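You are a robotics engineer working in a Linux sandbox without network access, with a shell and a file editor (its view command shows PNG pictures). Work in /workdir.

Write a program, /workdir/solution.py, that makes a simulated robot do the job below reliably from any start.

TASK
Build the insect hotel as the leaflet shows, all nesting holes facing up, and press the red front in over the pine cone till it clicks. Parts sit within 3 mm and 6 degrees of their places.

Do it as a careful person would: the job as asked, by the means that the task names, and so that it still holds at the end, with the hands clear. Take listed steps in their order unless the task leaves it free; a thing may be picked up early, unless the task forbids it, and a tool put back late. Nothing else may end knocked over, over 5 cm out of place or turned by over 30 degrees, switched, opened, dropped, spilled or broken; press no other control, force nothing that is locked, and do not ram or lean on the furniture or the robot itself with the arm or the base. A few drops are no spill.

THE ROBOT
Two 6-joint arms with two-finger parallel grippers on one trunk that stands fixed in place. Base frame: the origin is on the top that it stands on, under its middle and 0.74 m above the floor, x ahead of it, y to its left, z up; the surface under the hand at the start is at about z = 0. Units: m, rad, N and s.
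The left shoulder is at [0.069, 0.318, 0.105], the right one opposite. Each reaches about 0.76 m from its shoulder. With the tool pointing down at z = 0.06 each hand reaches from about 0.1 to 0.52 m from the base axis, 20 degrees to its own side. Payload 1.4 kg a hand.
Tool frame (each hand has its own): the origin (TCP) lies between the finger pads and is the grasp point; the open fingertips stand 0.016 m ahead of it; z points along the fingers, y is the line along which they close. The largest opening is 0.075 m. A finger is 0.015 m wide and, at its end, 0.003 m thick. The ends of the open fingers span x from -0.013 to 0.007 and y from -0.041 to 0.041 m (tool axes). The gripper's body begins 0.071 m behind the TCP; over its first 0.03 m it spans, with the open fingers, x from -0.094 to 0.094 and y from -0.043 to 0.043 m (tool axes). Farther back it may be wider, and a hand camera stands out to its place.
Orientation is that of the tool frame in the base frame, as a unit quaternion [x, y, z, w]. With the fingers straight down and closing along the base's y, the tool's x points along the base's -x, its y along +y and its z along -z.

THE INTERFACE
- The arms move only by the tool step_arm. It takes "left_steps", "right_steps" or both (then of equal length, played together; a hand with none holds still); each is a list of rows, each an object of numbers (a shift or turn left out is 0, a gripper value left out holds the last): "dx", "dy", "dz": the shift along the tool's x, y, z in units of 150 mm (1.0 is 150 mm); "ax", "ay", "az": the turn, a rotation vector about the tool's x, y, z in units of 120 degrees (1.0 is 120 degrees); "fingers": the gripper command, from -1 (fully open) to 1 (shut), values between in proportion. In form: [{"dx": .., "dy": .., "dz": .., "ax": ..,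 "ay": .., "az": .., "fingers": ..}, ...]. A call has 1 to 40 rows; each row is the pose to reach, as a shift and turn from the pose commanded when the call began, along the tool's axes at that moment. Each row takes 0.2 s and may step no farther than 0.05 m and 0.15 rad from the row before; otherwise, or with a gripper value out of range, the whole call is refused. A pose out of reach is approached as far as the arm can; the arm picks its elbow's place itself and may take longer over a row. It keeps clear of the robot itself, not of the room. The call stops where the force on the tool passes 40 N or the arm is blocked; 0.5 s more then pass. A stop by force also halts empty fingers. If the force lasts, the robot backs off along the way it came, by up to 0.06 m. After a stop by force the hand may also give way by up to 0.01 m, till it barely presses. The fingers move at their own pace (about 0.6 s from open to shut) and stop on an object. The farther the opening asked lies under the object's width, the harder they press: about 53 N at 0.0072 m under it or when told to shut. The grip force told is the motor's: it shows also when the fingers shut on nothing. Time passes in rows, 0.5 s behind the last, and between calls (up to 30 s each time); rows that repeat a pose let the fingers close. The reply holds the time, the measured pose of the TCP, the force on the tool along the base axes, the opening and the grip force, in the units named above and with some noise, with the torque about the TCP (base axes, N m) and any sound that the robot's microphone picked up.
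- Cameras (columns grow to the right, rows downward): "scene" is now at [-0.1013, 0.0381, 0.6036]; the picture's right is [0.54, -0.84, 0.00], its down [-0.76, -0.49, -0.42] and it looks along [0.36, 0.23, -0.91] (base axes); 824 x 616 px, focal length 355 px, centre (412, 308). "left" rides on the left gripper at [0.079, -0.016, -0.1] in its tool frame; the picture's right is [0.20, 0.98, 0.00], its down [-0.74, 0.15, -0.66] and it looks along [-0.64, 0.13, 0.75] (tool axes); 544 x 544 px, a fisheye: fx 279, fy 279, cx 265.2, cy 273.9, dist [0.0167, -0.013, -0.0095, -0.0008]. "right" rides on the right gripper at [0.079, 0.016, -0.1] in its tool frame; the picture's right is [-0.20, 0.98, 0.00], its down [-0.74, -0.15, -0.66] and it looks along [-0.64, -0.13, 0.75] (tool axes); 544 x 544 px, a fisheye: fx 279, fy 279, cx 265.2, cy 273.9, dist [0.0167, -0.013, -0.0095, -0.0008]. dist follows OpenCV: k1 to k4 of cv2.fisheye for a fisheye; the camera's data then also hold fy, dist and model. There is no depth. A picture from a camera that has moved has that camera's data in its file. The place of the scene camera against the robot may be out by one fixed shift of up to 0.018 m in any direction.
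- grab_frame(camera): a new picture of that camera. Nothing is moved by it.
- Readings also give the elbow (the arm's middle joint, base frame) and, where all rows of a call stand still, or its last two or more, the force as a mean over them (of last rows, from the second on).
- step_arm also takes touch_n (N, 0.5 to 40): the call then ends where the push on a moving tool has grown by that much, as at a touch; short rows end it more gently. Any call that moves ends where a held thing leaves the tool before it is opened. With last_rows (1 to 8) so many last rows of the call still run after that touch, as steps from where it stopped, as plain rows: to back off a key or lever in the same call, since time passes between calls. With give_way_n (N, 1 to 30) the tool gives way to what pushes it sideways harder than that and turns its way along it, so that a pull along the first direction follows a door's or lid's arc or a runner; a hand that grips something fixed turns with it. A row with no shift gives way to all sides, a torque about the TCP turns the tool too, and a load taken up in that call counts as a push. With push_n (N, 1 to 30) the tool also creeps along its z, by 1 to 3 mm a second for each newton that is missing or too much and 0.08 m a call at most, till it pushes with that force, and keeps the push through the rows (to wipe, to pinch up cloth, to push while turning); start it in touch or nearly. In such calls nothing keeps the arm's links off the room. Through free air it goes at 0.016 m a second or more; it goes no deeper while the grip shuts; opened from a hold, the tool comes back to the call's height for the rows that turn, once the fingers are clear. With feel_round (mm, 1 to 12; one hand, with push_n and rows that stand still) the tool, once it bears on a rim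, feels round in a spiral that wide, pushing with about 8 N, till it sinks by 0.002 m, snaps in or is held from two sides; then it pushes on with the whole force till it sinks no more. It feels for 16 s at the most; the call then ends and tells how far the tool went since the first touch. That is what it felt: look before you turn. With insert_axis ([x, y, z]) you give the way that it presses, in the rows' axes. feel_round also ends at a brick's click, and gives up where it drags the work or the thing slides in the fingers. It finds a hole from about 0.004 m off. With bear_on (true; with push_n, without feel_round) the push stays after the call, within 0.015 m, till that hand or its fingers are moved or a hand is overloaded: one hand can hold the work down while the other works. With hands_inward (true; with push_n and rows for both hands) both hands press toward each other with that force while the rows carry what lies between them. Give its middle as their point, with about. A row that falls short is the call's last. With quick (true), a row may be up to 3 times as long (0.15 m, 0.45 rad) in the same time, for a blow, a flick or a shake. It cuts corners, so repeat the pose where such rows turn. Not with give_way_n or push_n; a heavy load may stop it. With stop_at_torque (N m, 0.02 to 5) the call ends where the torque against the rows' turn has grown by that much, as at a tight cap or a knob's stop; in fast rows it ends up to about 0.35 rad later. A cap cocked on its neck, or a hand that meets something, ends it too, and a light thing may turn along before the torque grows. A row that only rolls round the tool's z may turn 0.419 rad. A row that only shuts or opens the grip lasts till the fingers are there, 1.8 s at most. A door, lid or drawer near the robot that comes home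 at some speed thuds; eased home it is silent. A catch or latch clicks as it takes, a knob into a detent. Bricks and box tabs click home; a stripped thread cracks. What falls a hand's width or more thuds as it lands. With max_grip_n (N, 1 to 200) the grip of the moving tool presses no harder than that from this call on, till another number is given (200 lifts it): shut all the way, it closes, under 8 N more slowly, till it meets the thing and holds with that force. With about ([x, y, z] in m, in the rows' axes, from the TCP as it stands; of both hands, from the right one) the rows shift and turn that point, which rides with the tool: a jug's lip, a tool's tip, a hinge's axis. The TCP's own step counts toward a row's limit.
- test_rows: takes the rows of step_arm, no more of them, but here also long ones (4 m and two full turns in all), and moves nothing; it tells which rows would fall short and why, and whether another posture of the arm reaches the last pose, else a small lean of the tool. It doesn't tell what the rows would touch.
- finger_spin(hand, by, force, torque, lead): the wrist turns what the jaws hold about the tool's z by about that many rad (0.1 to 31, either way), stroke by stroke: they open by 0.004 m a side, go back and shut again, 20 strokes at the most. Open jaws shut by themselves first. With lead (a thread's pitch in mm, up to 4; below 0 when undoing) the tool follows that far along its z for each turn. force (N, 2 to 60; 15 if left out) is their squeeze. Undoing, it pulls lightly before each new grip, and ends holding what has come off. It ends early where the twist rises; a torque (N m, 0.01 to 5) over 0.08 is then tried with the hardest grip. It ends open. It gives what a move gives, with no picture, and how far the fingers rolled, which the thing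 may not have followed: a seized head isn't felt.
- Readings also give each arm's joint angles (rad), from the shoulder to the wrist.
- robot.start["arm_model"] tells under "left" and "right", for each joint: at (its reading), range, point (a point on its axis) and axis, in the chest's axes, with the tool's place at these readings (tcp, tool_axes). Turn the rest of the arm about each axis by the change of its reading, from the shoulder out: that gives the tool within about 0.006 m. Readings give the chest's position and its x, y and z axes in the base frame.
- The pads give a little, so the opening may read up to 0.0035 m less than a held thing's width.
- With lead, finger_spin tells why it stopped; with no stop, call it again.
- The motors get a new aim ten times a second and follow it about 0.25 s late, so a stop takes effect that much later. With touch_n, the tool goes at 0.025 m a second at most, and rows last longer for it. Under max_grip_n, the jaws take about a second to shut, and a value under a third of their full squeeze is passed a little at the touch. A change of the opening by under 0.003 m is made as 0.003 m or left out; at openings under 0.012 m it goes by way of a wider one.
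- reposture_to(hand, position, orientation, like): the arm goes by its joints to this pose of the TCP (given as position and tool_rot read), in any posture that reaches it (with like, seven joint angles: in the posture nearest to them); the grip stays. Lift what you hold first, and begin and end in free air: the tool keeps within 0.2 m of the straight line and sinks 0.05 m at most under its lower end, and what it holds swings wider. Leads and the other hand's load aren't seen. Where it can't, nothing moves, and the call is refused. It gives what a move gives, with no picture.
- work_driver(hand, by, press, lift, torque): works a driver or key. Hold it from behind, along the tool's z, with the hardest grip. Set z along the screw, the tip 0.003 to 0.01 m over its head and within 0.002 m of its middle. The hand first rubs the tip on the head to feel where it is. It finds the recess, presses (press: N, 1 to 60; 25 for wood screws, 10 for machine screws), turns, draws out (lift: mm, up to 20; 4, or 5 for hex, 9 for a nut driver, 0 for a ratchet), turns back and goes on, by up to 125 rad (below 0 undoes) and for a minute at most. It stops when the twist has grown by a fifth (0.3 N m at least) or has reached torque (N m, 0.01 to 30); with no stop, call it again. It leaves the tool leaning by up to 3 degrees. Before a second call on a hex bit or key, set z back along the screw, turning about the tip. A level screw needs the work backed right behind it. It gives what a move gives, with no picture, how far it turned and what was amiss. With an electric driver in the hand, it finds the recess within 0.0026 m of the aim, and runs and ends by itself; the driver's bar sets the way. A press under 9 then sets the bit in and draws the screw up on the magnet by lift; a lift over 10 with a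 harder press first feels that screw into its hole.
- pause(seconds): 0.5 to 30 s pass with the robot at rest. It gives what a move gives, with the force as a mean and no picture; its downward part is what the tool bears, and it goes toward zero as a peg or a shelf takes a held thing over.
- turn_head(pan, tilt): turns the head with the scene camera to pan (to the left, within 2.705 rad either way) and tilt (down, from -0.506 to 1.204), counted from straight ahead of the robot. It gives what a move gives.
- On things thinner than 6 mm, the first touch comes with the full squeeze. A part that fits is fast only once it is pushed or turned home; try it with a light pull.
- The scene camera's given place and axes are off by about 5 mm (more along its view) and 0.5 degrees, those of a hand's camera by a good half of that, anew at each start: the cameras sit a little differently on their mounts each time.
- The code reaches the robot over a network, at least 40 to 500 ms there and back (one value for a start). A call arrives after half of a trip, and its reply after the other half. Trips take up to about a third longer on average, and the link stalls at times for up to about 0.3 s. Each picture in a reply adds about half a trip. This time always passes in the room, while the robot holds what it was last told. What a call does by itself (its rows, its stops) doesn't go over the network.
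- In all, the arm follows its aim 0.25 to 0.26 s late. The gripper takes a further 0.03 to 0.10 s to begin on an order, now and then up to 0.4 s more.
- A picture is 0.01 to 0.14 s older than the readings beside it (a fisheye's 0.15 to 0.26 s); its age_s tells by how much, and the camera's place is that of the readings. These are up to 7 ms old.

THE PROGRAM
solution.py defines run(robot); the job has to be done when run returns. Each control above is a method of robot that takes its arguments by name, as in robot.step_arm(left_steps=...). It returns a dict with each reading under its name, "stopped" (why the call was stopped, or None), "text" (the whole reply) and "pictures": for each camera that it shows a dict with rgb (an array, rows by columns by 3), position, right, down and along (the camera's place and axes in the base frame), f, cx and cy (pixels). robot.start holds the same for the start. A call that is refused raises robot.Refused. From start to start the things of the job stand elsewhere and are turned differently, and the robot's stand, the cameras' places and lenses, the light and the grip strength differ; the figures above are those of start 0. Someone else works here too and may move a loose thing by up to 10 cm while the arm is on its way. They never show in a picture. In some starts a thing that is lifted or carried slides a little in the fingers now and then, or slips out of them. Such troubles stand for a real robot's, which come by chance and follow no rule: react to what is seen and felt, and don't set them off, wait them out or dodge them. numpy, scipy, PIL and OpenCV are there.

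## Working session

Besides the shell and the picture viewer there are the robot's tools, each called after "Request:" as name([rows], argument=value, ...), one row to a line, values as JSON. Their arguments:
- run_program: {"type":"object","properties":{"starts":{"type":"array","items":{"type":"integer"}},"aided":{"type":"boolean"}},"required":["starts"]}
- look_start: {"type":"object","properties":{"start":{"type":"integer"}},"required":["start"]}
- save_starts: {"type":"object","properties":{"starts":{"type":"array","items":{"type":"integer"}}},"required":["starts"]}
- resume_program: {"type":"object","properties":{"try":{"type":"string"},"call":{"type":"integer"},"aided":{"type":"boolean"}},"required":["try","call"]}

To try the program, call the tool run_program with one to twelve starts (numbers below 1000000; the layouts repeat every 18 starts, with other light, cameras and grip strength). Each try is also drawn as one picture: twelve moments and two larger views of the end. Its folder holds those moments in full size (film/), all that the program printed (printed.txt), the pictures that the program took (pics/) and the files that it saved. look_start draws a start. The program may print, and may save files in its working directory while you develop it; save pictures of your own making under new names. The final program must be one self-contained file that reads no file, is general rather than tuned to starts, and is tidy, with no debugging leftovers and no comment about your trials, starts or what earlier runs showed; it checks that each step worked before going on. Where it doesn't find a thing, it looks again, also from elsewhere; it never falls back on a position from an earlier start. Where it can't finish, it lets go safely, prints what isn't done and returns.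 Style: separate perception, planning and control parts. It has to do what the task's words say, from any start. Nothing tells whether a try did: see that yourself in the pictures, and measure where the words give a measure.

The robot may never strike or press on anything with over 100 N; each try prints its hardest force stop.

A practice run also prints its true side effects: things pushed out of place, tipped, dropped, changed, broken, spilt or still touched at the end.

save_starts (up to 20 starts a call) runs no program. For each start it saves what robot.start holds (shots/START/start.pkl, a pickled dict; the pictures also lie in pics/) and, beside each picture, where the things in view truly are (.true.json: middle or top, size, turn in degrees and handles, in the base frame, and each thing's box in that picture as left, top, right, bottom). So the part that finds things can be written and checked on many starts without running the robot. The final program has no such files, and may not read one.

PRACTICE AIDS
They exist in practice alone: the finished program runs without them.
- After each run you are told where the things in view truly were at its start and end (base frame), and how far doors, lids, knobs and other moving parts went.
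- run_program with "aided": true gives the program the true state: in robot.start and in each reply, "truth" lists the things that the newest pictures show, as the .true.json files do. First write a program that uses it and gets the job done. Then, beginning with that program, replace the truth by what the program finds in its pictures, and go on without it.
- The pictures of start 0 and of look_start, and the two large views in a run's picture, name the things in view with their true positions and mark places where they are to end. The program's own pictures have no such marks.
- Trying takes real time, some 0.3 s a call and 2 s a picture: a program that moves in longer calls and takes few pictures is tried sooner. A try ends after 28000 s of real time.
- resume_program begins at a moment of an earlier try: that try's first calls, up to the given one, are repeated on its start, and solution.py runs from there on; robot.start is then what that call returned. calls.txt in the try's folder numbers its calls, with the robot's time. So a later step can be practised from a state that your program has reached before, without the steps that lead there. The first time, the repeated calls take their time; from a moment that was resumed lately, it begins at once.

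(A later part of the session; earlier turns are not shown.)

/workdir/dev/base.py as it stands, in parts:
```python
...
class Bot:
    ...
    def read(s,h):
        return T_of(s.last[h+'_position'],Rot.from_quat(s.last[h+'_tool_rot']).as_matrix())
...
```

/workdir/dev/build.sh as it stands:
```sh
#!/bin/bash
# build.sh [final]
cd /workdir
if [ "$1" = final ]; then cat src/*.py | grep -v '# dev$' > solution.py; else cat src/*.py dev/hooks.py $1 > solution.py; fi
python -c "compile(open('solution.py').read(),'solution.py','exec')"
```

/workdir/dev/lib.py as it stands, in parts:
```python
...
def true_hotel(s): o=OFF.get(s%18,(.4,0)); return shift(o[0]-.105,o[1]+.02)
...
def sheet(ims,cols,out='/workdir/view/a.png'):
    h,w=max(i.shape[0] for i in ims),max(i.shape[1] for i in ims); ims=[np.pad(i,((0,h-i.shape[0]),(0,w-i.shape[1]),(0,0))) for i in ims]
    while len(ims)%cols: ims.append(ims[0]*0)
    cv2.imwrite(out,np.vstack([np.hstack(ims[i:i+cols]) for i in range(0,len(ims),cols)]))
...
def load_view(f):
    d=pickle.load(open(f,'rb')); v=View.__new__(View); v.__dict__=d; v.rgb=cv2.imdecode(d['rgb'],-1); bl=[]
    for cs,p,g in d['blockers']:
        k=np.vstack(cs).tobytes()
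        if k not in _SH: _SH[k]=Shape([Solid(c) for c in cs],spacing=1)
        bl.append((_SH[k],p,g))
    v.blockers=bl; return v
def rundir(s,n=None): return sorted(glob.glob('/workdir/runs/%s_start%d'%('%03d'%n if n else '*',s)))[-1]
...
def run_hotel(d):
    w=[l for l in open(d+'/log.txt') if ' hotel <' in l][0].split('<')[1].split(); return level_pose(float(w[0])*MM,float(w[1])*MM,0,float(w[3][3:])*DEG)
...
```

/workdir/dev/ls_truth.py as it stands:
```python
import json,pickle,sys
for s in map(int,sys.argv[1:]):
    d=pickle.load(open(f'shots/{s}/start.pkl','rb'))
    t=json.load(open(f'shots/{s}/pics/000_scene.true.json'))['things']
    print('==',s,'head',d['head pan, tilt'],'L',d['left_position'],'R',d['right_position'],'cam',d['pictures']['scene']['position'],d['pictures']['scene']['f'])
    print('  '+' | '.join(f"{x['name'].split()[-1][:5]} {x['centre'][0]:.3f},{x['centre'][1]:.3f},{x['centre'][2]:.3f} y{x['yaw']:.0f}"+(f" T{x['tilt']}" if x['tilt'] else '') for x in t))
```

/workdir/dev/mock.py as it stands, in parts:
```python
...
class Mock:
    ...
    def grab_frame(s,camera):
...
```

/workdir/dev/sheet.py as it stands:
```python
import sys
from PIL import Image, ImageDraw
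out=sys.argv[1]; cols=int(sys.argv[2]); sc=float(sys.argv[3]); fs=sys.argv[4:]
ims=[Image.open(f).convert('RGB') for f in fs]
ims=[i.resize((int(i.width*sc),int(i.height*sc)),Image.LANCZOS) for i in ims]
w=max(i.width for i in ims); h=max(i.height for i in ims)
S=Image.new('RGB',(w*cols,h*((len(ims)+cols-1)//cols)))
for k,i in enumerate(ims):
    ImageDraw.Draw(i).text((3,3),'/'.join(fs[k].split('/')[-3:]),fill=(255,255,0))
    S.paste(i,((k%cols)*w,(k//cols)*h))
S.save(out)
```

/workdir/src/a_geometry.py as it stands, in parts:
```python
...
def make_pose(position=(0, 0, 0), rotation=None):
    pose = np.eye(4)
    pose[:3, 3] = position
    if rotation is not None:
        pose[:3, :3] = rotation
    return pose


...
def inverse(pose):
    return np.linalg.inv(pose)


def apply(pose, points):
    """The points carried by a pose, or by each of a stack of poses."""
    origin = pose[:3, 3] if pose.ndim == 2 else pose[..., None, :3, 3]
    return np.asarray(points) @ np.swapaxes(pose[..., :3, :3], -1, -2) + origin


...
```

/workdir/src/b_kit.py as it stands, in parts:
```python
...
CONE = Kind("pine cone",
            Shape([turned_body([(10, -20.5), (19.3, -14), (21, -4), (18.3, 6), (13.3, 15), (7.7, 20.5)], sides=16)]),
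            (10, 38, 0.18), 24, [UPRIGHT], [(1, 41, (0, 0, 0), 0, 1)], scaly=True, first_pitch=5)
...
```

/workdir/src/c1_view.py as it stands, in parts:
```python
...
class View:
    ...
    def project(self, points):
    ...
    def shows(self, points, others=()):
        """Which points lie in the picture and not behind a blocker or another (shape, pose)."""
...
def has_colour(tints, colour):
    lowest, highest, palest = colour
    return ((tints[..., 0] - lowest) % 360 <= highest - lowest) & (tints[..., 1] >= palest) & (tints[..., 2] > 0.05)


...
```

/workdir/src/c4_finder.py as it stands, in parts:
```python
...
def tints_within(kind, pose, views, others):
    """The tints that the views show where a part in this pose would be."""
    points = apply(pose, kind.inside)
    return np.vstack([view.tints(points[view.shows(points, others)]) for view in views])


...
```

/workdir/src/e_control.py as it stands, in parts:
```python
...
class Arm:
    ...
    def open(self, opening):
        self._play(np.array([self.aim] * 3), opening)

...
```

```bash
cd /workdir
cat src/d1_room.py src/d2_planner.py; sed -n '508,513p' runs/022_start40/calls.txt | cut -c1-300
```

```text
# =============================================================================
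# Planning
# =============================================================================

class Mishap(Exception):
    """A step can't be done or didn't work."""


class Jam(Mishap):
    """A part doesn't go into its seat."""


class Obstacles:
    """Height maps of all that stands on the table, each grown sideways by one of RADII (millimetres)."""

    RADII = (1, 4, 9, 14, 45)
    CORNER, SIZE = np.array([-450, -1000]), np.array([1400, 2000])

    def __init__(self, bodies):
        outlines = []
        for corners in bodies:
            cells = (corners[:, :2] / MM - self.CORNER).round().astype(np.int32)
            outlines.append((int(np.ceil(corners[:, 2].max() / MM - 0.2)), cv2.convexHull(cells)))
        self.maps = [np.zeros(self.SIZE[::-1], np.int16) for _ in self.RADII]
        for height, outline in sorted(outlines, key=lambda item: item[0]):
            for heights, radius in zip(self.maps, self.RADII):
                cv2.fillConvexPoly(heights, outline, height)
                cv2.polylines(heights, [outline], True, height, 2 * radius)

    def height(self, points, level):
        cells = np.clip((points[..., :2] / MM - self.CORNER + 0.5).astype(np.int32), 0, self.SIZE - 1)
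        return self.maps[level][cells[..., 1], cells[..., 0]] * MM

    def headroom(self, points, level):
        """How far each row of points can sink before it comes within that level's radius of something."""
        return (points[..., 2] - self.height(points, level)).min(axis=-1) - self.RADII[level] * MM


def surface_points(solids, spacing):
    """The solids' corners and further points all over them."""
    shares = np.array([(i, j, 16 - i - j) for i in range(17) for j in range(17 - i)]) / 16
    points = np.vstack([solid.corners for solid in solids]
                       + [shares @ solid.corners[face] for solid in solids for face in solid.hull.simplices])
    return points[np.unique((points / spacing).round(), axis=0, return_index=True)[1]]


FINGER_PROBES = [surface_points(finger_solids(20 * MM, FINGER_BULK[:2]), 5 * MM),
                 surface_points(finger_solids(20 * MM, FINGER_BULK[1:]), 13 * MM)]
BODY_PROBES = surface_points([PALM, CAMERA_BOX, CAMERA_BRACKET], 25 * MM)
HAND_PROBES = surface_points([PALM, CAMERA_BOX, CAMERA_BRACKET, *FINGER_RAIL.solids], 25 * MM)
OWN_PROBES = MM * np.array([(7, y, z) for z in (16, -20, -56, -80, -100) for y in (-43, 0, 43)]
                           + [(x, y, z) for x in (-30, -65) for z in (-25, -56, -100) for y in (-43, 43)]
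                           + [(-92, y, -56) for y in (-25, 25)])


def distance_from_box(points, low, high):
    return np.linalg.norm(points - np.clip(points, MM * np.array(low), MM * np.array(high)), axis=-1)


def leeway(arm, postures):
    """As the joints' margin, but also small where the hand or its camera comes near the upper link or an arm's foot."""
    frames = arm.kinematics.frames(np.nan_to_num(postures))
    points = apply(frames[..., -1, :, :], np.vstack([OWN_PROBES, arm.model.mount[:3, 3] + [10 * MM, 0, 0]]))
    from_link = distance_from_box(apply(inverse(frames[..., 2, :, :]), points), (0, -12, -264), (0, 12, 0)) - 44 * MM
    from_link[..., -1] -= 10 * MM
    from_shoulder = distance_from_box(apply(inverse(frames[..., 1, :, :]), points), (-40, -30, -100), (17, 30, 17)) - 28 * MM
    points[..., 1] = np.abs(points[..., 1])
    points[..., :2] -= np.abs(arm.kinematics.base[:2])
    from_foot = np.minimum(distance_from_box(points, (-36, -100, 0), (36, 100, 60)) - 10 * MM,
                           distance_from_box(points, (0, 0, 0), (0, 0, 140)) - 58 * MM)
    return np.minimum(arm.kinematics.margin(postures), np.min([from_link, from_shoulder, from_foot], axis=(0, -1)) / 0.15)


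def headroom(frames, openings, obstacles, generous=False):
    """For a stack of postures, how far the arm could sink before it comes too near to an obstacle."""
    tools, joints = frames[:, -1], frames[..., :3, 3]
    links = [joints[:, a] + share * (joints[:, b] - joints[:, a]) for a, b in ((1, 2), (2, 3), (3, 4))
             for share in (0.5, 0.75, 1)][2:]
    links += [joints[:, 4] + 55 * MM * side * frames[:, 4, :3, 0] for side in SIDES]
    rooms = [obstacles.headroom(np.stack(links, axis=1), 4),
             obstacles.headroom(apply(tools, HAND_PROBES if generous else BODY_PROBES), 2 + generous)]
    outward = tools[:, None, :3, 1] * np.reshape(openings / 2 - 10 * MM, (-1, 1, 1))
    for level, probes in enumerate(FINGER_PROBES):
        rooms.append(obstacles.headroom(apply(tools, probes) + np.sign(probes[:, 1:2]) * outward, level + generous))
    return np.min(rooms, axis=0)


class Router:
    """Finds a way through free air for one arm, with what it holds, as a list of postures."""

    TIGHT, ROOMY, HIGH = 1, 2, 3

    def __init__(self, arm, obstacles):
        self.arm, self.obstacles = arm, obstacles
        self.load = arm.held and apply(arm.grip, surface_points(arm.held.kind.shape.solids, 10 * MM))

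    def route(self, start, goal):
        """The shortest way that clears whatever part may stand on the table, or else a roomy one, or any."""
        firsts, lasts = ([end] + [via for via in self._raised(end) if self._grade(end, via, [end]) > 0][:4]
                         for end in (start, goal))
        detours = np.random.default_rng(0).uniform(np.minimum(start, goal) - [0.3, 0.6, 0.4, 0.2, 0.2, 0.3],
                                                   np.maximum(start, goal) + [0.3, 0.0, 0.1, 0.2, 0.2, 0.3], (200, 6))
        detours = detours[leeway(self.arm, detours) > 0.1]
        detours = detours[self._headroom(self.arm.model.frames(detours), True) > 30 * MM][:20]
        grade = functools.lru_cache(None)(lambda first, second: self._grade(np.array(first), np.array(second), [start, goal]))
        for wanted, middles in ((self.HIGH, [[]]), (self.ROOMY, [[]]), (self.ROOMY, detours[:, None]),
                                (self.TIGHT, [[], *detours[:, None]])):
            ways = [list(dict.fromkeys(map(tuple, [start, first, *middle, last, goal])))
                    for first, middle, last in itertools.product(firsts, middles, lasts)]
            for way in sorted(ways, key=lambda way: np.abs(np.diff(way, axis=0)).max(axis=1).sum() + 0.05 * len(way)):
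                if all(grade(*stretch) >= wanted for stretch in zip(way, way[1:])):
                    return np.array(way[1:] or way)
        raise Mishap("no free way for the arm")

    def _raised(self, posture):
        """Postures that have the tool higher up than this one."""
        tool, across = self.arm.model.tool(posture), np.array([np.sin(posture[0]), -np.cos(posture[0]), 0])
        vias = []
        for height in (0.05, 0.11, 0.17):
            options = self.arm.model.angles(nudged(tool, [[0, 0, height, *(lean * across)] for lean in np.arange(0, 0.8, 0.1)]))
            vias += list(options[leeway(self.arm, options) > 0.04][:1])
        vias += [posture - change for change in ([0, 0.3, 0, 0, 0, 0], [0, 0.2, 0.3, -0.3, 0, 0], [0, 0.3, 0.4, 0, 0, 0])]
        return [via for via in vias if leeway(self.arm, via) > 0.02]

    def _headroom(self, frames, generous):
        room = headroom(frames, self.arm.opening, self.obstacles, generous)
        if self.load is not None:
            room = np.minimum(room, self.obstacles.headroom(apply(frames[:, -1], self.load), 3 if generous else 1))
        return room

    def _grade(self, first, second, ends):
        """How free a stretch is, or zero. Near the ends of the way it may be as tight as they are."""
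        frames = self.arm.model.frames(np.linspace(first, second, 3 + int(np.abs(second - first).max() / 0.03)))
        ends = self.arm.model.frames(np.array(ends))
        if self._headroom(frames, False).min() < min(2 * MM, self._headroom(ends, False).min() - 0.5 * MM):
            return 0
        distance, angle = np.transpose([gap(frames[:, -1], end[-1]) for end in ends], (1, 0, 2))
        frames = frames[(distance + 0.05 * angle).min(axis=0) > 85 * MM]
        if self._headroom(frames, True).min(initial=1) < 8 * MM:
            return self.TIGHT
        lowest = apply(frames[:, -1], FINGERTIPS if self.load is None else self.load)[..., 2].min(initial=1)
        return self.HIGH if lowest > 88 * MM else self.ROOMY


AHEAD, BESIDE_THE_FINGERS = [(-0.2, 0, 1)], [(-0.45, 0.6, 0.68), (-0.45, -0.6, 0.68)]


def viewpoints(arm, point, distances, obstacles, sights=AHEAD):
    """Free postures from which the hand's camera sees the point along one of the sights, and the camera's places."""
    random = np.random.default_rng(0)
    cameras = np.tile(np.eye(4), (12000 * len(sights), 1, 1))
    cameras[:, :3, :3] = Rotation.random(len(cameras), random_state=0).as_matrix()
    in_camera = np.repeat(unit(np.array(sights)) @ arm.model.mount[:3, :3], 12000, axis=0)
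    sight = np.sum(cameras[:, :3, :3] * in_camera[:, None], axis=2)
    cameras[:, :3, 3] = point - sight * random.uniform(*distances, (len(cameras), 1))
    postures = arm.model.angles(cameras[sight[:, 2] < -0.35] @ inverse(arm.model.mount), 1)
    postures = postures[(leeway(arm, postures) > 0.12) & (np.abs(postures[:, 4]) < 1.0)]
    frames = arm.model.frames(postures)
    free = headroom(frames, arm.opening, obstacles, True) > 25 * MM
    free &= apply(frames[:, -1], np.vstack([BODY_PROBES, PINCH[:3, 3]]))[..., 2].min(axis=1, initial=1) > 125 * MM
    return postures[free], (frames[free, -1] @ arm.model.mount)[:, :3, 3]


def way_up(tools):
    """The direction nearest to straight up in which open fingers come off what lies between them."""
    closing = tools[..., :3, 1]
    return unit([0, 0, 1] - closing * closing[..., 2:])


def hovering(tools, corners):
    """The tool poses, drawn back along their way up till the fingertips are clear of a part with these corners."""
    up = way_up(tools)[..., None, :]
    height = np.sum(corners * up, axis=-1).max(axis=-1) - np.sum(apply(tools, FINGERTIPS) * up, axis=-1).min(axis=-1)
    drawn = tools.copy()
    drawn[..., :3, 3] += up[..., 0, :] * (height[..., None] + 12 * MM)
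    return drawn


class Leg:
    """One carry: the arm takes the thing with `grasp` (the tool in the thing's axes), opened to `opening`.

    It brings it to the pose `station` on the table, or else into its seat; either turned by `symmetry`.
    """

    def __init__(self, thing, arm, grasp, width, opening, station, symmetry):
        self.thing, self.arm, self.grasp, self.width, self.opening = thing, arm, grasp, width, opening
        self.station, self.symmetry = station, symmetry


class Planner:
    """Chooses part, arm and grasp, by way of stations on the table where no one grasp does it all.

    Its cost tables have the axes arm, pose, symmetry and grasp.
    """

    CLEARANCES, RELEASE, ELBOW_ROOM, REGRASP = (18 * MM, 8 * MM), 6 * MM, 0.16, 2.5

    def __init__(self, scene, arms, obstacles, kind):
        self.scene, self.arms, self.obstacles, self.kind = scene, arms, obstacles, kind

    def _costs(self, arm, poses, tools, openings, obstacles, seat=None):
        """What it costs the arm to hold the part in each pose with that tool pose, and to open the fingers there."""
        way = [tools, hovering(tools, apply(poses, self.kind.shape.corners))]
        if seat:
            way += [self.scene.hotel @ step @ inverse(poses[0]) @ tools for step in (seat.above, seat.way[-1])]
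        postures = np.array([arm.model.angles(step, 2) for step in way])
        margin, ease = arm.kinematics.margin(postures).min(axis=0), leeway(arm, postures).min(axis=0)
        frames = arm.model.frames(np.nan_to_num(postures[0]))
        drop = np.maximum(-headroom(frames, openings, obstacles), 0)
        if seat and seat.hand is not None:
            drop = np.where(gap(tools, self.scene.hotel @ seat.hand)[1] < 3 * DEG, 0.0, 1.0)
        crowding = np.clip((-headroom(frames, openings, obstacles, True) - drop) / (10 * MM), 0, 1)
        costs = np.maximum(1 - ease / 0.25, 0) ** 2 + np.maximum(0.04 - ease, 0) / 0.025 + 6 * (ease < 0)
        costs += drop / (15 * MM if seat else 0.6 * MM) + 0.5 * crowding
        costs += 1 + tools[:, 2, 2] + 3 * np.abs(tools[:, 2, 1])
        if seat and self.kind is FRONT:
            costs += np.linalg.norm(frames[:, 3:5, :2, 3] - tools[:, None, :2, 3], axis=2).sum(axis=1) / 0.1
        if seat and self.kind in (BOARD, BLOCK):
            costs += 1.5 * self.REGRASP * (tools[:, 2, 2] > -np.cos(36 * DEG))
        for setback in arm.setbacks:
            distance = np.linalg.norm(tools[:, :2, 3] - setback[:2, 3], axis=1)
            costs += 2 * np.exp(-(distance / 0.025) ** 2 - (gap(tools, setback)[1] / 0.35) ** 2)
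        return np.where((margin > 0.04) & (ease > -0.12) & (drop <= (seat.drop if seat else 3 * MM)), costs, np.inf)

    def _table(self, poses, clearance, without=None, seat=None):
        """The costs of all grasps of the part in these poses, with the fingers opened by so much."""
        kind = self.kind
        tools = poses[:, None, None] @ (kind.symmetries[:, None] @ kind.grasps)
        costs = np.full((len(self.arms), *tools.shape[:3]), np.inf)
        for arm, table in zip(self.arms, costs):
            chosen = np.argwhere((tools[..., 2, 2] < -0.3) & (np.abs(tools[..., 2, 1]) < 0.55))
            chosen = chosen[arm.kinematics.margin(arm.kinematics.angles(tools[tuple(chosen.T)])) > -0.03]
            obstacles = self.obstacles(arm, without)
            for first in range(0, len(chosen), 1000):
                index = pose, _, grasp = tuple(chosen[first:first + 1000].T)
                openings = np.minimum(kind.widths[grasp] + clearance, FULL_OPENING)
                table[index] = self._costs(arm, poses[pose], tools[index], openings, obstacles, seat)
        return costs

    def _stations(self, without=None):
        """Poses in which the part can be put down on free and even ground."""
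        kind, obstacles = self.kind, Obstacles(self.scene.bodies(without))
        places = apply(self.scene.jig, grid((-0.2, 0.2), (-0.545, 0.5), 0.015))
        places[:, 2] = self.scene.ground(places)
        reach = np.min([np.linalg.norm(places[:, :2] - arm.kinematics.base[:2], axis=1) for arm in self.arms], axis=0)
        places = places[(reach > 0.17) & (reach < 0.42) & (places[:, 2] < (MAT_TOP + 1) * MM)]
        stations = []
        for rest in kind.rests:
            turns = len(kind.symmetries) if rest is UPRIGHT else 1
            for yaw in np.arange(0, 360 / turns, 30) * DEG:
                pose = shift(z=-apply(rest, kind.shape.corners)[:, 2].min()) @ turn(2, yaw) @ rest
                footprint = places[:, None] + apply(pose, kind.inside) * 1.15
                free = places[(obstacles.height(footprint, 3).max(axis=1) < places[:, 2] + 2 * MM)
                              & (np.abs(self.scene.off_the_mat(footprint)).min(axis=1) > 10 * MM)
                              & (np.ptp(self.scene.ground(footprint), axis=1) == 0)]
                if len(free):
                    middle = np.linalg.norm(free - [0.2, 0, 0], axis=1).argmin()
                    stations += [make_pose(place) @ pose for place in free[spread_out(free, middle, 40 if turns > 2 else 14)]]
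        return np.reshape(stations, (-1, 4, 4))

    def _best_leg(self, things, targets, stations):
        """The cheapest leg and its cost, given the cost table of the places to go to: the seat, then the stations."""
        best, least = None, np.inf
        onward = targets.min(axis=(1, 2))[:, None, None] + self.kind.grasp_costs
        for thing, (narrow, clearance) in itertools.product(things, enumerate(self.CLEARANCES)):
            costs = self._table(thing.pose[None], clearance, thing) + onward + 0.7 * narrow + thing.troubles
            if costs.min() < least:
                least = costs.min()
                arm, _, symmetry, grasp = np.unravel_index(costs.argmin(), costs.shape)
                target, turned = np.unravel_index(targets[arm, ..., grasp].argmin(), targets.shape[1:3])
                symmetry, width = self.kind.symmetries[symmetry], self.kind.widths[grasp]
                best = Leg(thing, self.arms[arm], symmetry @ self.kind.grasps[grasp], width, min(width + clearance, FULL_OPENING),
                           stations[target - 1] if target else None, self.kind.symmetries[turned] @ inverse(symmetry))
        return best, least

    def toward(self, seat, things):
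        """The first leg of the best way to get one of these things into the seat, or None."""
        only = things[0] if len(things) == 1 else None
        targets = into_seat = self._table((self.scene.hotel @ seat.pose)[None], self.RELEASE, only, seat)
        leg, cost = self._best_leg(things, into_seat, None)
        if cost > self.REGRASP + 1:
            stations = self._stations()
            at_stations = self._table(stations, self.CLEARANCES[0])
            for _ in range(4):
                onward = at_stations + targets.min(axis=(1, 2))[:, None, None] + self.kind.grasp_costs
                targets = np.hstack([into_seat, at_stations + onward.min(axis=(0, 2, 3))[:, None, None] + self.REGRASP])
            leg, cost = self._best_leg(things, targets, stations)
        log("plan", self.kind.name, cost, into_seat.min(axis=(1, 2, 3)))  # dev
        return leg

    def aside(self, thing, place):
        """A leg that only takes this part well away from a place, or None."""
        stations = self._stations()
        stations = stations[np.linalg.norm(stations[:, :3, 3] - place, axis=1) > self.ELBOW_ROOM]
        costs = self._table(np.array([thing.pose, *stations]), self.CLEARANCES[0])
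        costs[:, 0] = np.inf
        costs[:, 1:] += self.REGRASP * (1 - stations[:, 2, 2, None, None])
        return self._best_leg([thing], costs, stations)[0]

    def refuge(self, arm):
        """A station at which the arm can put down what it holds, or None."""
        poses = (self._stations(arm.held)[:, None] @ self.kind.symmetries).reshape(-1, 4, 4)
        poses = poses[(poses @ inverse(arm.grip))[:, 2, 2] < -0.3]
        opening = min(arm.opening + self.CLEARANCES[0], FULL_OPENING)
        costs = self._costs(arm, poses, poses @ inverse(arm.grip), opening, self.obstacles(arm, arm.held))
        return poses[costs.argmin()] if np.isfinite(costs).any() else None
508 1365.3 s step_arm
509 1366.8 s step_arm
510 1369.7 s step_arm
511 1378.4 s step_arm
512 1378.6 s grab_frame
513 1379.0 s grab_frame
```

```bash
cd /workdir && cat > solution.py <<'E'
def run(robot):
    r=robot.grab_frame(camera="right")
    print([t for t in r["truth"] if "roof" in t["name"]])
    r=robot.grab_frame(camera="scene")
    print([t for t in r["truth"] if "roof" in t["name"]])
E
```

```text
(no output)
```

Request:
resume_program(try="022_start40", call=510, aided=true)

```text
start 40: the program ran to its end; ended at 1370 s after 2 calls; force stops 0; side effects: none; picture: runs/023_start40/film.png
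truly, at the start (base frame, m): short divider middle [0.4, -0.045, 0.038], turned 0.0 degrees; long divider middle [0.4, -0.105, 0.038], turned 0.0 degrees; bamboo tube middle [0.197, 0.483, 0.034], turned -164.0 degrees; bamboo tube middle [0.15, 0.121, 0.034], turned 101.0 degrees; bamboo tube middle [0.188, 0.211, 0.034], turned 52.0 degrees; bamboo tube middle [0.488, 0.388, 0.046], turned -5.0 degrees; bamboo tube middle [0.404, 0.563, 0.012], turned 0.0 degrees; bamboo tube middle [0.357, 0.378, 0.046], turned 179.0 degrees; bamboo tube middle [0.305, 0.29, 0.046], turned -100.0 degrees; drilled block middle [0.168, -0.11, 0.034], turned 103.0 degrees; drilled block middle [0.18, 0.062, 0.039], turned 110.0 degrees; drilled block middle [0.257, -0.115, 0.046], turned -10.0 degrees; nesting brick middle [0.181, -0.223, 0.041], turned -10.0 degrees; reed bundle middle [0.376, 0.267, 0.046], turned 29.0 degrees; pine cone middle [0.458, 0.295, 0.033], turned -90.0 degrees; roof board middle [0.4, -0.174, 0.052], turned 0.0 degrees
truly, at the end (base frame, m): short divider middle [0.294, 0.12, 0.046], turned 0.0 degrees; long divider middle [0.294, 0.12, 0.046], turned 90.0 degrees; bamboo tube middle [0.253, 0.137, 0.054], turned 108.0 degrees; bamboo tube middle [0.276, 0.163, 0.054], turned -167.0 degrees; bamboo tube middle [0.277, 0.137, 0.054], turned 164.0 degrees; bamboo tube middle [0.312, 0.055, 0.054], turned -146.0 degrees; bamboo tube middle [0.252, 0.187, 0.054], turned -72.0 degrees; bamboo tube middle [0.337, 0.053, 0.054], turned -33.0 degrees; bamboo tube middle [0.252, 0.163, 0.054], turned 166.0 degrees; bamboo tube middle [0.276, 0.187, 0.054], turned -94.0 degrees; drilled block middle [0.264, 0.053, 0.054], turned 90.0 degrees; drilled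 block middle [0.265, 0.103, 0.054], turned -90.0 degrees; drilled block middle [0.265, 0.077, 0.054], turned -90.0 degrees; nesting brick middle [0.323, 0.162, 0.054], turned -90.0 degrees; reed bundle middle [0.325, 0.092, 0.054], turned 32.0 degrees; pine cone middle [0.392, 0.119, 0.041], turned -16.0 degrees
[{'name': 'roof board', 'centre': [0.401, 0.174, 0.053], 'size': [0.146, 0.016, 0.079], 'yaw': -45.0, 'tilt': 0, 'foot_top_z': [0.013, 0.092]}]
[]
```

```bash
cd /workdir && ls runs/023_start40/pics | tail; python3 dev/sheet.py view/a.png 2 1 $(ls runs/023_start40/pics/*.png | tail -2)
```

```text
565_right.json
565_right.png
566_scene.json
566_scene.png
```

View /workdir/view/a.png

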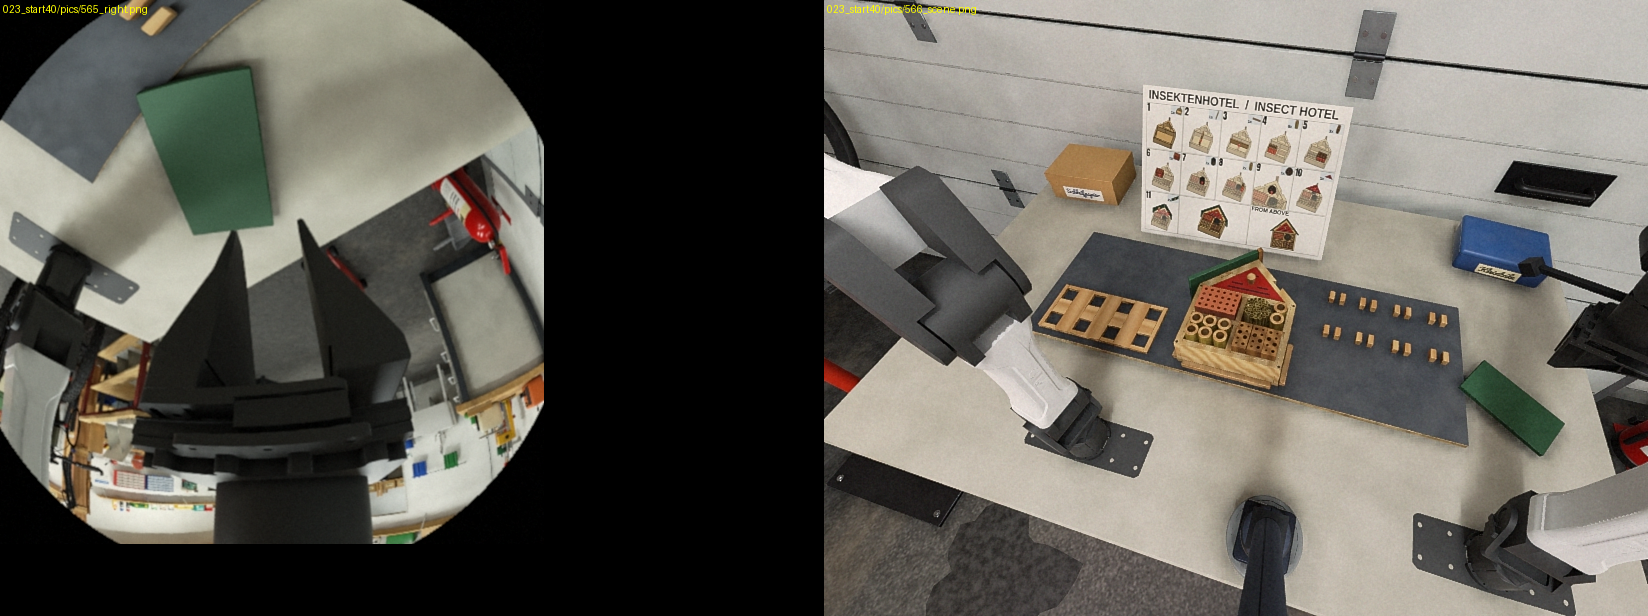

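```bash
cd /workdir; dev/build.sh; grep -n "cone" runs/022_start44/log.txt | cut -c1-200 | grep -v examined | tail -12; python3 dev/ls_truth.py 8 | grep -i "cone\|leaflet\|front"; cat dev/plan.py; cat src/c3_scene.py | sed -n 1,136p
```

```text
590: 481 1640 survey 11 missing ['pine cone']
605: 491 1679 survey 15 missing ['pine cone']
609: 491 1679 MISHAP no plan for pine cone
628: 515 1754 survey 9 missing ['pine cone']
641: 521 1777 survey 11 missing ['pine cone']
656: 532 1812 survey 15 missing ['pine cone']
660: 532 1812 MISHAP no plan for pine cone
679: 556 1871 survey 9 missing ['pine cone']
692: 562 1895 survey 11 missing ['pine cone']
707: 573 1929 survey 15 missing ['pine cone']
711: 573 1929 MISHAP no plan for pine cone
712: 573 1929 GIVEN UP no pine cone is to be found within reach
  divid 0.400,-0.045,0.038 y0 | divid 0.400,-0.105,0.038 y0 | tube 0.145,0.446,0.034 y9 | tube 0.224,0.508,0.046 y1 | tube 0.162,0.235,0.012 y-92 T90 | tube 0.286,0.504,0.046 y-15 | tube 0.375,0.518,0.046 y165 | tube 0.305,0.350,0.046 y-150 | tube 0.305,0.290,0.046 y-100 | block 0.170,0.115,0.034 y-149 | block 0.160,0.017,0.034 y-15 | block 0.179,-0.060,0.034 y-33 | brick 0.257,-0.178,0.046 y-94 | bundl 0.385,0.290,0.046 y-90 | cone 0.477,0.309,0.033 y56 | board 0.400,-0.174,0.052 y0
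exec(open('/workdir/dev/lib.py').read())
def pitch(l): return int(round(np.degrees(np.arccos(-(l.thing.pose@l.grasp)[2,2]))))
def why(shop,th):
    k=th.kind; P=Planner(shop.scene,shop.arms,shop.obstacles,k)
    print('   ',k.name,_fmt(th.pose),np.isfinite(P._table(th.pose[None],.008,th)).sum())
    tools=(th.pose@k.symmetries[:,None]@k.grasps).reshape(-1,4,4); W=np.tile(k.widths,len(k.symmetries))
    ok=(tools[:,2,2]<-.3)&(abs(tools[:,2,1])<.55); tools=tools[ok]; W=W[ok]
    for arm in shop.arms:
        q=arm.model.angles(tools); m=arm.kinematics.margin(q); q2=arm.model.angles(hovering(tools,apply(th.pose,k.shape.corners))); m2=arm.kinematics.margin(q2)
        ob=shop.obstacles(arm,th); F=arm.model.frames(np.nan_to_num(q)); h=headroom(F,np.minimum(W+.008,.075),ob); hb=ob.headroom(apply(tools,BODY_PROBES),2)
        sco=np.minimum(np.minimum(m,m2)-.04,h*10)
        for i in np.argsort(-sco)[:1]:
            if sco[i]>-.4: print('      ',arm.hand,'q',q[i],'m %.2f %.2f h %.1f body %.1f'%(m[i],m2[i],h[i]*1e3,hb[i]*1e3),_fmt(tools[i]))
for s in map(int,sys.argv[1:]):
    shop=fake_shop(s); sc=shop.scene; t=time.process_time(); out=[]
    for seat in SEATS:
        o=seat.kind.name.split()[-1][:3]+':'
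        for n in range(6):
            B=Builder(shop,None); leg=B.planner(seat.kind).toward(seat,sc.loose(seat.kind)) or B.make_room(sc.loose(seat.kind))
            if leg is None: o+='NONE'; th=sc.loose(seat.kind)[0]; why(shop,th); break
            th=leg.thing; o+=('' if th.kind is seat.kind else 'ASIDE-'+th.kind.name[-4:])+leg.arm.hand[0].upper()+str(pitch(leg))+('w' if leg.width>.06 else '')+(lambda e:'!%.2f'%e if e<.02 else '')(leeway(leg.arm,leg.arm.model.angles(th.pose@leg.grasp)))
            if leg.station is None: o+='/%d'%round(np.degrees(np.arccos(-leg.grasp[2,2]))) if th.pose[2,2]<.9 else ''; break
            th.pose=leg.station@leg.symmetry; o+='>' if th.pose[2,2]>.5 else '_'
        th.pose=sc.hotel@seat.pose; th.seat=seat; out.append(o)
    print(s,'%ds'%(time.process_time()-t),' '.join(out),flush=True)


class Thing:
    """One part. `seat` is set once it sits in the hotel, `ends_known` once it is clear which end has the holes."""

    def __init__(self, kind, pose):
        self.kind, self.pose = kind, pose
        self.seat, self.troubles = None, 0
        self.ends_known = kind.marks is None

    def turn_right_way_round(self, views, others, lead=1.0):
        """Settles where the holes or the key are, if the views tell. Returns the verdict on each lookalike pose."""
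        poses = self.pose @ self.kind.lookalikes
        verdicts = np.array([shows_marks(self.kind, pose, views, others) for pose in poses])
        best = right_way_round(verdicts, lead)
        if best is not None:
            views = best_views(views, self.kind.shape, poses[best], others)
            self.pose = Fit(self.kind.shape, poses[best], views, spread(2 * MM, 0.02), 6, others).pose
            self.ends_known = True
        return verdicts

    @property
    def position(self):
        return self.pose[:3, 3]

    @property
    def corners(self):
        return apply(self.pose, self.kind.shape.corners)


class Scene:
    """All that is known about what stands where."""

    ROBOT = [box((-130, 30), (-32, 32), (0, 750)), turned_body([(60, 0), (60, 60)])]
    ROBOT += [turned_body([(46, 0), (46, 140)], (60, y)) for y in (-300, 300)]
    ROBOT += [box((22, 98), (y - 102, y + 102), (0, 12)) for y in (-300, 300)]

    def __init__(self, hotel):
        self.jig = self.hotel = hotel
        self.robot = np.eye(4)
        self.things = []

    def move_hotel(self, pose):
        for thing in self.things:
            if thing.seat:
                thing.pose = pose @ inverse(self.hotel) @ thing.pose
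        self.hotel = pose

    def shapes(self, without=None):
        return [(HOTEL, self.hotel)] + [(thing.kind.shape, thing.pose) for thing in self.things if thing is not without]

    def bodies(self, without=None):
        """The corners of each convex body that an arm must keep off."""
        groups = [(self.ROBOT, self.robot), (TRAY.solids + BACKDROP, self.jig)]
        groups += [(shape.solids, pose) for shape, pose in self.shapes(without)]
        return [apply(pose, solid.corners) for solids, pose in groups for solid in solids]

    def occupied(self, points, depth):
        """Which points lie this deep in something."""
        shapes = [(HOTEL_BULK, self.hotel), (TRAY, self.jig), *self.shapes()[1:]]
        return np.any([shape.distance(apply(inverse(pose), points)) < -depth for shape, pose in shapes], axis=0)

    def off_the_mat(self, points):
        """How far the points lie beside the mat; negative over it."""
        local, corners = apply(inverse(self.jig), points)[..., :2], TRAY.solids[0].corners[:, :2]
        return np.maximum(corners.min(axis=0) - local, local - corners.max(axis=0)).max(axis=-1)

    def ground(self, points):
        """The height of table, mat, rack or stands under these points."""
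        local, heights = apply(inverse(self.jig), points)[..., :2], np.zeros(points.shape[:-1])
        for solid in TRAY.solids:
            low, high = solid.corners.min(axis=0), solid.corners.max(axis=0)
            heights[np.all((local > low[:2]) & (local < high[:2]), axis=-1)] = high[2]
        return heights

    def is_at_the_hotel(self, thing):
        """Whether the part is in the hotel, on it, or where a roof board is to go."""
        x, y, _ = apply(inverse(self.hotel), thing.position)
        return HOTEL_BULK.distance(np.array([x, y, 0.03])) < (25 if x > GABLE_BASE * MM else 10) * MM

    def sits_well(self, thing, pose):
        """Whether a part in this pose would be in its seat."""
        error = inverse(self.hotel @ thing.seat.pose) @ pose
        return np.linalg.norm(error[:2, 3]) < thing.seat.slack and error[2, 3] < 4 * MM and error[2, 2] > np.cos(8 * DEG)

    def empty_seats(self):
        return [seat for seat in SEATS if not any(thing.seat is seat for thing in self.things)]

    def loose(self, kind=None):
        return [thing for thing in self.things if not thing.seat and kind in (None, thing.kind)]

    def missing(self, kind):
        return sum(seat.kind is kind for seat in SEATS) - sum(thing.kind is kind for thing in self.things)


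def grid(xs, ys, step):
    """Points at z = 0 that fill a rectangle."""
    return np.stack(np.meshgrid(np.arange(*xs, step), np.arange(*ys, step), [0.0]), axis=-1).reshape(-1, 3)


def table_colours(view, points):
    """The colours with which these points of the table show."""
    pixels = view.project(points[view.shows(points)]).astype(int)
    return view.rgb[pixels[:, 1], pixels[:, 0]].astype(float)


def white_of(colours):
    """The bare table's colour, from samples of which some lie in shadow or on other things."""
    colours = colours[colours.min(axis=1) >= np.percentile(colours.min(axis=1), 40)] + 1
    return np.median(colours / colours[:, 1:2], axis=0) * np.median(colours[:, 1])


def find_hotel(view):
    """The hotel's pose on the table as the scene camera shows it, or None."""
    view.white = white_of(table_colours(view, grid((0.05, 0.16), (-0.2, 0.2), 0.01)))
    places = grid((0.15, 0.55), (-0.5, 0.5), 0.01)
    inside = grid((-0.06, 0.1), (-0.08, 0.09), 0.02) + [0, 0, 0.045]
    wooden = has_colour(view.tints(places[:, None] + inside), HOTEL_COLOUR).mean(axis=1)
    for _ in range(4):
        place = places[(wooden >= wooden.max() - 0.03) & (np.linalg.norm(places - places[wooden.argmax()], axis=1) < 0.08)]
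        fit = search(HOTEL, make_pose(place.mean(axis=0)), [view], spread((0.02, 0.02, 0.01), (0.01, 0.01, 0.12)), tries=10)
        if fit.support > 0.5:
            return level_pose(*fit.pose[:2, 3], 0, yaw_of(fit.pose))
        wooden[np.linalg.norm(places - place.mean(axis=0), axis=1) < 0.1] = 0
    return None


def find_mount(views, opening, mount):
    """A hand camera's pose in the tool's axes, from where the fingers show in its views."""
    views = [copy.copy(view) for view in views]
    for view in views:
        view.pose, view.blockers = mount, [(FINGER_RAIL, np.eye(4), 0.0)]
    fingers = Shape(finger_solids(opening, FINGER_LOOKS), spacing=2 * MM)
    return inverse(search(fingers, np.eye(4), views, spread(3 * MM, 0.005), tries=4).pose) @ mount
```

```bash
cd /workdir; grep "cone" runs/022_start44/log.txt | cut -c1-170 | grep -v "survey\|MISHAP" | head -24; cat src/c4_finder.py
```

```text
  64  351   examined pine cone <280.5 391.6 39.5 yaw5.1 lean-0.0,-0.0> 0.179 0.867 0.923
  64  352   examined pine cone <254.1 413.2 39.7 yaw-1.1 lean0.0,0.0> 0.186 0.753 0.717
  64  354   examined pine cone <604.3 57.7 20.6 yaw1.9 lean0.0,0.0> 0.24 0.642 0.823
  64  356   examined pine cone <264.3 323.7 32.3 yaw-2.7 lean0.0,-0.0> 0.205 0.857 0.904
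  64  357   examined pine cone <324.9 388.7 39.9 yaw-0.3 lean-0.0,-0.0> 0.232 0.775 0.805
  64  357   examined pine cone <266.2 427.2 32.3 yaw-1.4 lean0.0,-0.0> 0.194 0.773 0.821
  64  358   examined pine cone <578.8 -120.0 20.7 yaw-2.1 lean0.0,-0.0> 0.252 0.749 0.819
  64  359   examined pine cone <265.0 290.8 32.2 yaw-0.8 lean0.0,0.0> 0.205 0.573 0.721
  64  360   examined pine cone <326.9 412.5 32.3 yaw-1.1 lean0.0,-0.0> 0.216 0.629 0.693
  64  362   examined pine cone <324.5 347.1 32.6 yaw0.8 lean0.0,-0.0> 0.242 0.556 0.776
  73  413   examined pine cone <267.6 371.7 39.5 yaw1.3 lean-0.0,-0.0> 0.191 0.838 0.893
  73  413   examined pine cone <271.9 356.4 39.7 yaw0.7 lean0.0,0.0> 0.18 0.824 0.914
  73  414   examined pine cone <283.7 311.1 39.5 yaw0.8 lean-0.0,-0.0> 0.158 0.914 0.925
  73  414   examined pine cone <275.6 359.5 39.2 yaw1.4 lean-0.0,-0.0> 0.177 0.845 0.941
  73  415   examined pine cone <604.3 57.7 20.6 yaw1.9 lean0.0,0.0> 0.24 0.642 0.819
  73  416   examined pine cone <325.4 419.4 39.6 yaw0.7 lean-0.0,-0.0> 0.163 0.581 0.626
  73  416   examined pine cone <292.8 425.5 39.5 yaw-2.7 lean-0.0,-0.0> 0.147 0.883 0.839
  73  417   examined pine cone <285.1 416.6 39.3 yaw-0.5 lean-0.0,0.0> 0.15 0.88 0.861
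  73  418   examined pine cone <267.6 371.6 39.4 yaw1.4 lean-0.0,-0.0> 0.191 0.838 0.893
  73  419   examined pine cone <265.5 364.7 32.4 yaw-2.4 lean-0.0,-0.0> 0.198 0.824 0.883
 294 1096   examined pine cone <597.2 -105.1 20.6 yaw-0.5 lean0.0,0.0> 0.357 0.95 1
 294 1096   examined pine cone <235.1 388.4 39.5 yaw1.4 lean0.0,0.0> 0.352 0.722 0.722
 294 1096   examined pine cone <305.7 275.8 39.5 yaw-0.5 lean0.0,0.0> 0.34 0.533 0.533
 294 1096   examined pine cone <614.7 66.0 20.5 yaw-0.8 lean-0.0,-0.0> 0.359 0.943 0.983


def best_views(views, shape, pose, others, count=4):
    """The views that show a shape best, from different sides."""
    points = apply(pose, shape.points[::1 + len(shape.points) // 20])
    sights = np.array([view.eye for view in views]) - pose[:3, 3]
    merits = np.array([view.shows(points, others).mean() ** 2 * view.focal[0] for view in views])
    merits *= (0.5 + unit(sights)[:, 2]) / np.linalg.norm(sights, axis=1)
    chosen = []
    while len(chosen) < count and merits.max() > 40:
        chosen.append(views[merits.argmax()])
        merits *= np.minimum(1, np.linalg.norm(unit(sights) - unit(sights[merits.argmax()]), axis=1) / 0.7)
    return chosen


def tints_within(kind, pose, views, others):
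    """The tints that the views show where a part in this pose would be."""
    points = apply(pose, kind.inside)
    return np.vstack([view.tints(points[view.shows(points, others)]) for view in views])


def shows_marks(kind, pose, views, others):
    """Whether the holes or the key are where this pose has them: 1 or more if surely so, -1 or less if surely not."""
    clear = []
    for view in views:
        sight = apply(inverse(pose), view.eye) - kind.marks[0].mean(axis=0)
        slant = unit(sight) @ kind.marked_face
        clearness = slant * view.focal[0] / np.linalg.norm(sight) * MM
        if slant > 0.4 and clearness > 0.5 and view.shows(apply(pose, kind.marks[0]), others).mean() > 0.45:
            clear.append((clearness, view))
    verdict = 0.0
    for clearness, view in sorted(clear, key=lambda item: -item[0])[:3]:
        fit = Fit(kind.shape, pose, [view], spread(3 * MM, 0.02), 6, others)
        dark, light = (view.colours(points[view.shows(points, others)])
                       for points in (apply(fit.pose, marks) for marks in kind.marks))
        if fit.support > 0.45 and len(dark) > 1 and len(light) > 2:
            contrast = 1 - np.median(dark[:, 0]) / max(light[:, 0].min(), 1e-3)
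            is_plain = contrast < 0.15 and has_colour(tints_of(light), kind.colour).mean() > 0.5
            log("    marks", kind.name, pose, clearness, contrast, is_plain)  # dev
            verdict += clearness * (2 if contrast > 0.3 else -min(clearness, 1) * is_plain)
    return verdict


def right_way_round(verdicts, lead=1.0):
    """Which of a part's lookalike poses these verdicts on its marks single out, or None."""
    second, best = np.argsort(verdicts)[-2:]
    return best if verdicts[best] >= 1 or verdicts[second] <= -lead < verdicts[best] else None


class Finder:
    """Finds parts in a set of views: colours that agree from all sides propose places, edges confirm them."""

    CORNER, CELL, CELLS = np.array([-0.27, -0.62, 0.004]), np.array([0.007, 0.007, 0.012]), (80, 178, 8)
    RESTING, LEANING = spread((7 * MM, 7 * MM, 0.3 * MM), (0.005, 0.005, 0.1)), spread(6 * MM, 0.17)

    def __init__(self, scene, views):
        self.scene, self.views = scene, views
        self.points = apply(scene.jig, self.CORNER + self.CELL * np.indices(self.CELLS).reshape(3, -1).T)
        self.samples = []
        for view in views:
            cells = np.flatnonzero(np.linalg.norm(self.points - view.eye, axis=1) < (2 if view.fisheye is None else 0.42))
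            cells = cells[view.shows(self.points[cells], [(HOTEL_BULK, scene.hotel)])]
            x, y, z = unit(view.eye - self.points[cells]).T
            sides = np.where(z > 0.9, 6, np.round(np.arctan2(y, x) * 3 / np.pi) % 6).astype(np.uint8)
            self.samples.append((sides, cells.astype(np.int32), view.tints(self.points[cells]).astype(np.float16)))

    def _agreement(self, colour):
        """For each cell of the room, the share of the sides from which it shows this colour."""
        seen, matched = np.zeros((2, 7, len(self.points)), np.float32)
        for sides, cells, tints in self.samples:
            seen[sides, cells] += 1
            matched[sides, cells] += likeness(tints.astype(np.float32), colour)
        agreement = (matched / seen.clip(1)).sum(axis=0) / ((seen > 0).sum(axis=0) + 0.3)
        likely = np.flatnonzero(agreement > 0.3)
        agreement[likely[self.scene.occupied(self.points[likely], -2 * MM)]] = 0.2
        return agreement.reshape(self.CELLS)

    def _proposals(self, kind):
        """Poses at rest in which the part would fill cells of its colour, the best first."""
        agreement = self._agreement(kind.colour)

        def at(points):
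            cells = (apply(inverse(self.scene.jig), points) - self.CORNER) / self.CELL
            return ndimage.map_coordinates(agreement, np.moveaxis(cells, -1, 0), order=1, mode="nearest")

        poses, scores = [], []
        around = apply(turn(2, np.arange(4) * np.pi / 2), [[kind.shape.radius / 5, 0, 0]])[:, 0]
        for rest in kind.rests:
            places = self.points[::self.CELLS[2]].copy()
            places[:, 2] = self.scene.ground(places) - apply(rest, kind.shape.corners)[:, 2].min()
            places = places[at(places[:, None] + around).max(axis=1) > 0.47]
            for yaw in np.arange(0, kind.period(rest), min(15 * DEG, 7 * MM / kind.shape.radius)):
                poses.append(nudged(turn(2, yaw) @ rest, np.hstack([places, 0 * places])))
                scores.append(at(apply(poses[-1], kind.inside)).mean(axis=1))
        poses, scores = np.concatenate(poses), np.concatenate(scores)
        return poses[np.argsort(-scores)[:np.count_nonzero(scores > 0.42)]]

    def _examine(self, kind, poses):
        """The best fit that starts from any of these neighbouring proposals, and its merit."""
        others = self.scene.shapes()
        views = best_views(self.views, kind.shape, poses[0], others)
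        if not views:
            return poses[0], 0.0
        edged = [view.for_edges_of(kind) for view in views]
        fits = []
        while len(poses) and len(fits) < 4:
            fits.append(search(kind.shape, poses[0], edged, self.RESTING, others, tries=1, samples=500))
            poses = poses[kind.mismatch(poses, poses[0]) > 16 * MM]
        fit = max(fits, key=lambda fit: fit.support)
        uneven = np.ptp(self.scene.ground(apply(fit.pose, 1.3 * kind.shape.corners))) > 0
        if not kind.scaly and (fit.support < 0.75 if uneven else 0.35 < fit.support < 0.5):
            fits = [Fit(kind.shape, fit.pose, edged, self.LEANING, 12, others) for fit in fits]
            fits.append(search(kind.shape, max(fits, key=lambda fit: fit.support).pose, edged, self.LEANING, others, 2, 3000))
            fit = max([fit] + fits, key=lambda other: other.support + 0.06 * (other is fit))
        purity = likeness(tints_within(kind, fit.pose, views, others), kind.colour)
        solid = has_colour(tints_within(kind, fit.pose, self.views, others), ANY_PART)
        if not len(purity):
            return fit.pose, 0.0
        log("  examined", kind.name, fit.pose, fit.support, purity.mean(), solid.mean())  # dev
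        merit = fit.support * min(1.0, purity.mean() / 0.65) * min(1.0, solid.mean() / 0.9)
        return fit.pose, merit * (1.0 if len(views) > 1 else 0.48)

    def _accept(self, kind, pose):
        """Takes a part into the scene, unless something else is known to be in its place."""
        if self.scene.missing(kind) and self.scene.occupied(apply(pose, kind.inside), 1 * MM).mean() < 0.1:
            self.scene.things.append(Thing(kind, pose))

    def find(self, kind):
        """Adds to the scene what it finds of the missing parts of this kind. Returns places that deserve a closer look."""
        poses, doubtful = self._proposals(kind), []
        for _ in range(2 * self.scene.missing(kind) + 8):
            if not len(poses) or not self.scene.missing(kind):
                break
            near = np.linalg.norm(poses[:, :2, 3] - poses[0, :2, 3], axis=1) < 20 * MM
            pose, merit = self._examine(kind, poses[near])
            poses = poses[~near]
            if merit > 0.48:
                inside = kind.shape.distance(apply(inverse(pose) @ poses, kind.inside[:12])) < 4 * MM
                poses = poses[~inside.any(axis=1)]
            if merit > 0.6:
                self._accept(kind, pose)
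            elif merit > 0.25:
                doubtful.append((merit, pose))
        doubtful.sort(key=lambda item: -item[0])
        for merit, pose in doubtful:
            if merit > 0.48:
                self._accept(kind, pose)
        return [pose[:3, 3] for merit, pose in doubtful if merit <= 0.48 and self.scene.missing(kind)]
```

```bash
cd /workdir && cat > dev/t2.py <<'E'
exec(open('/workdir/dev/lib.py').read())
d=rundir(44,22); H=run_hotel(d); p=apply(H@inverse(true_hotel(44)),[.477,.309,.033]); ims=[]
for f in sorted(glob.glob(d+'/views/*.pkl')):
    n=int(f[-7:-4])
    if not(n<34 or 125<n<150): continue
    v=load_view(f); pose=make_pose(p)
    if v.shows(p[None]).all() and (v.fisheye is None or np.linalg.norm(v.eye-p)<.42):
        t=tints_within(CONE,pose,[v],[]); print(n,v.cam,np.percentile(t,[20,50,80],axis=0).T.ravel(),has_colour(t,CONE.colour).mean().round(2),v.white.round())
        u=v.project(p).astype(int); im=np.pad(v.rgb[...,::-1],((60,60),(60,60),(0,0)))[u[1]:u[1]+120,u[0]:u[0]+120]; ims.append(cv2.resize(im,None,fx=1.6,fy=1.6))
sheet(ims[:16],8)
E
python3 dev/t2.py
```

```text
0 left [22.71 24.89 25.84  0.38  0.47  0.51  0.31  0.36  0.47] 1.0 [125. 124. 109.]
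2 left [29.7  39.08 41.52  0.37  0.5   0.53  0.44  0.55  0.59] 0.42 [162. 160. 149.]
3 left [27.73 41.73 43.24  0.4   0.44  0.52  0.5   0.56  0.69] 0.33 [162. 161. 149.]
4 left [23.57 25.3  28.19  0.5   0.57  0.64  0.11  0.16  0.32] 0.93 [161. 160. 148.]
15 right [27.12 33.61 42.43  0.36  0.44  0.48  0.4   0.52  0.69] 0.6 [165. 163. 153.]
16 scene [25.58 26.71 27.29  0.34  0.41  0.45  0.4   0.45  0.5 ] 0.97 [185. 185. 180.]
22 left [24.6  26.73 27.98  0.37  0.42  0.51  0.23  0.35  0.47] 0.97 [172. 170. 158.]
32 left [24.51 26.88 28.63  0.37  0.44  0.51  0.24  0.31  0.4 ] 1.0 [180. 179. 168.]
33 left [26.44 27.55 29.38  0.39  0.42  0.51  0.26  0.35  0.48] 0.9 [182. 181. 170.]
132 scene [25.69 26.7  27.55  0.34  0.41  0.45  0.41  0.44  0.48] 1.0 [192. 192. 188.]
134 right [25.05 27.14 27.97  0.27  0.44  0.48  0.28  0.33  0.44] 0.87 [188. 188. 181.]
135 right [25.27 26.65 28.96  0.35  0.41  0.44  0.32  0.39  0.46] 1.0 [191. 191. 184.]
136 scene [25.36 26.71 27.5   0.34  0.42  0.45  0.4   0.44  0.48] 0.97 [192. 192. 188.]
142 left [24.78 25.81 27.89  0.38  0.42  0.45  0.36  0.41  0.58] 1.0 [190. 189. 178.]
```

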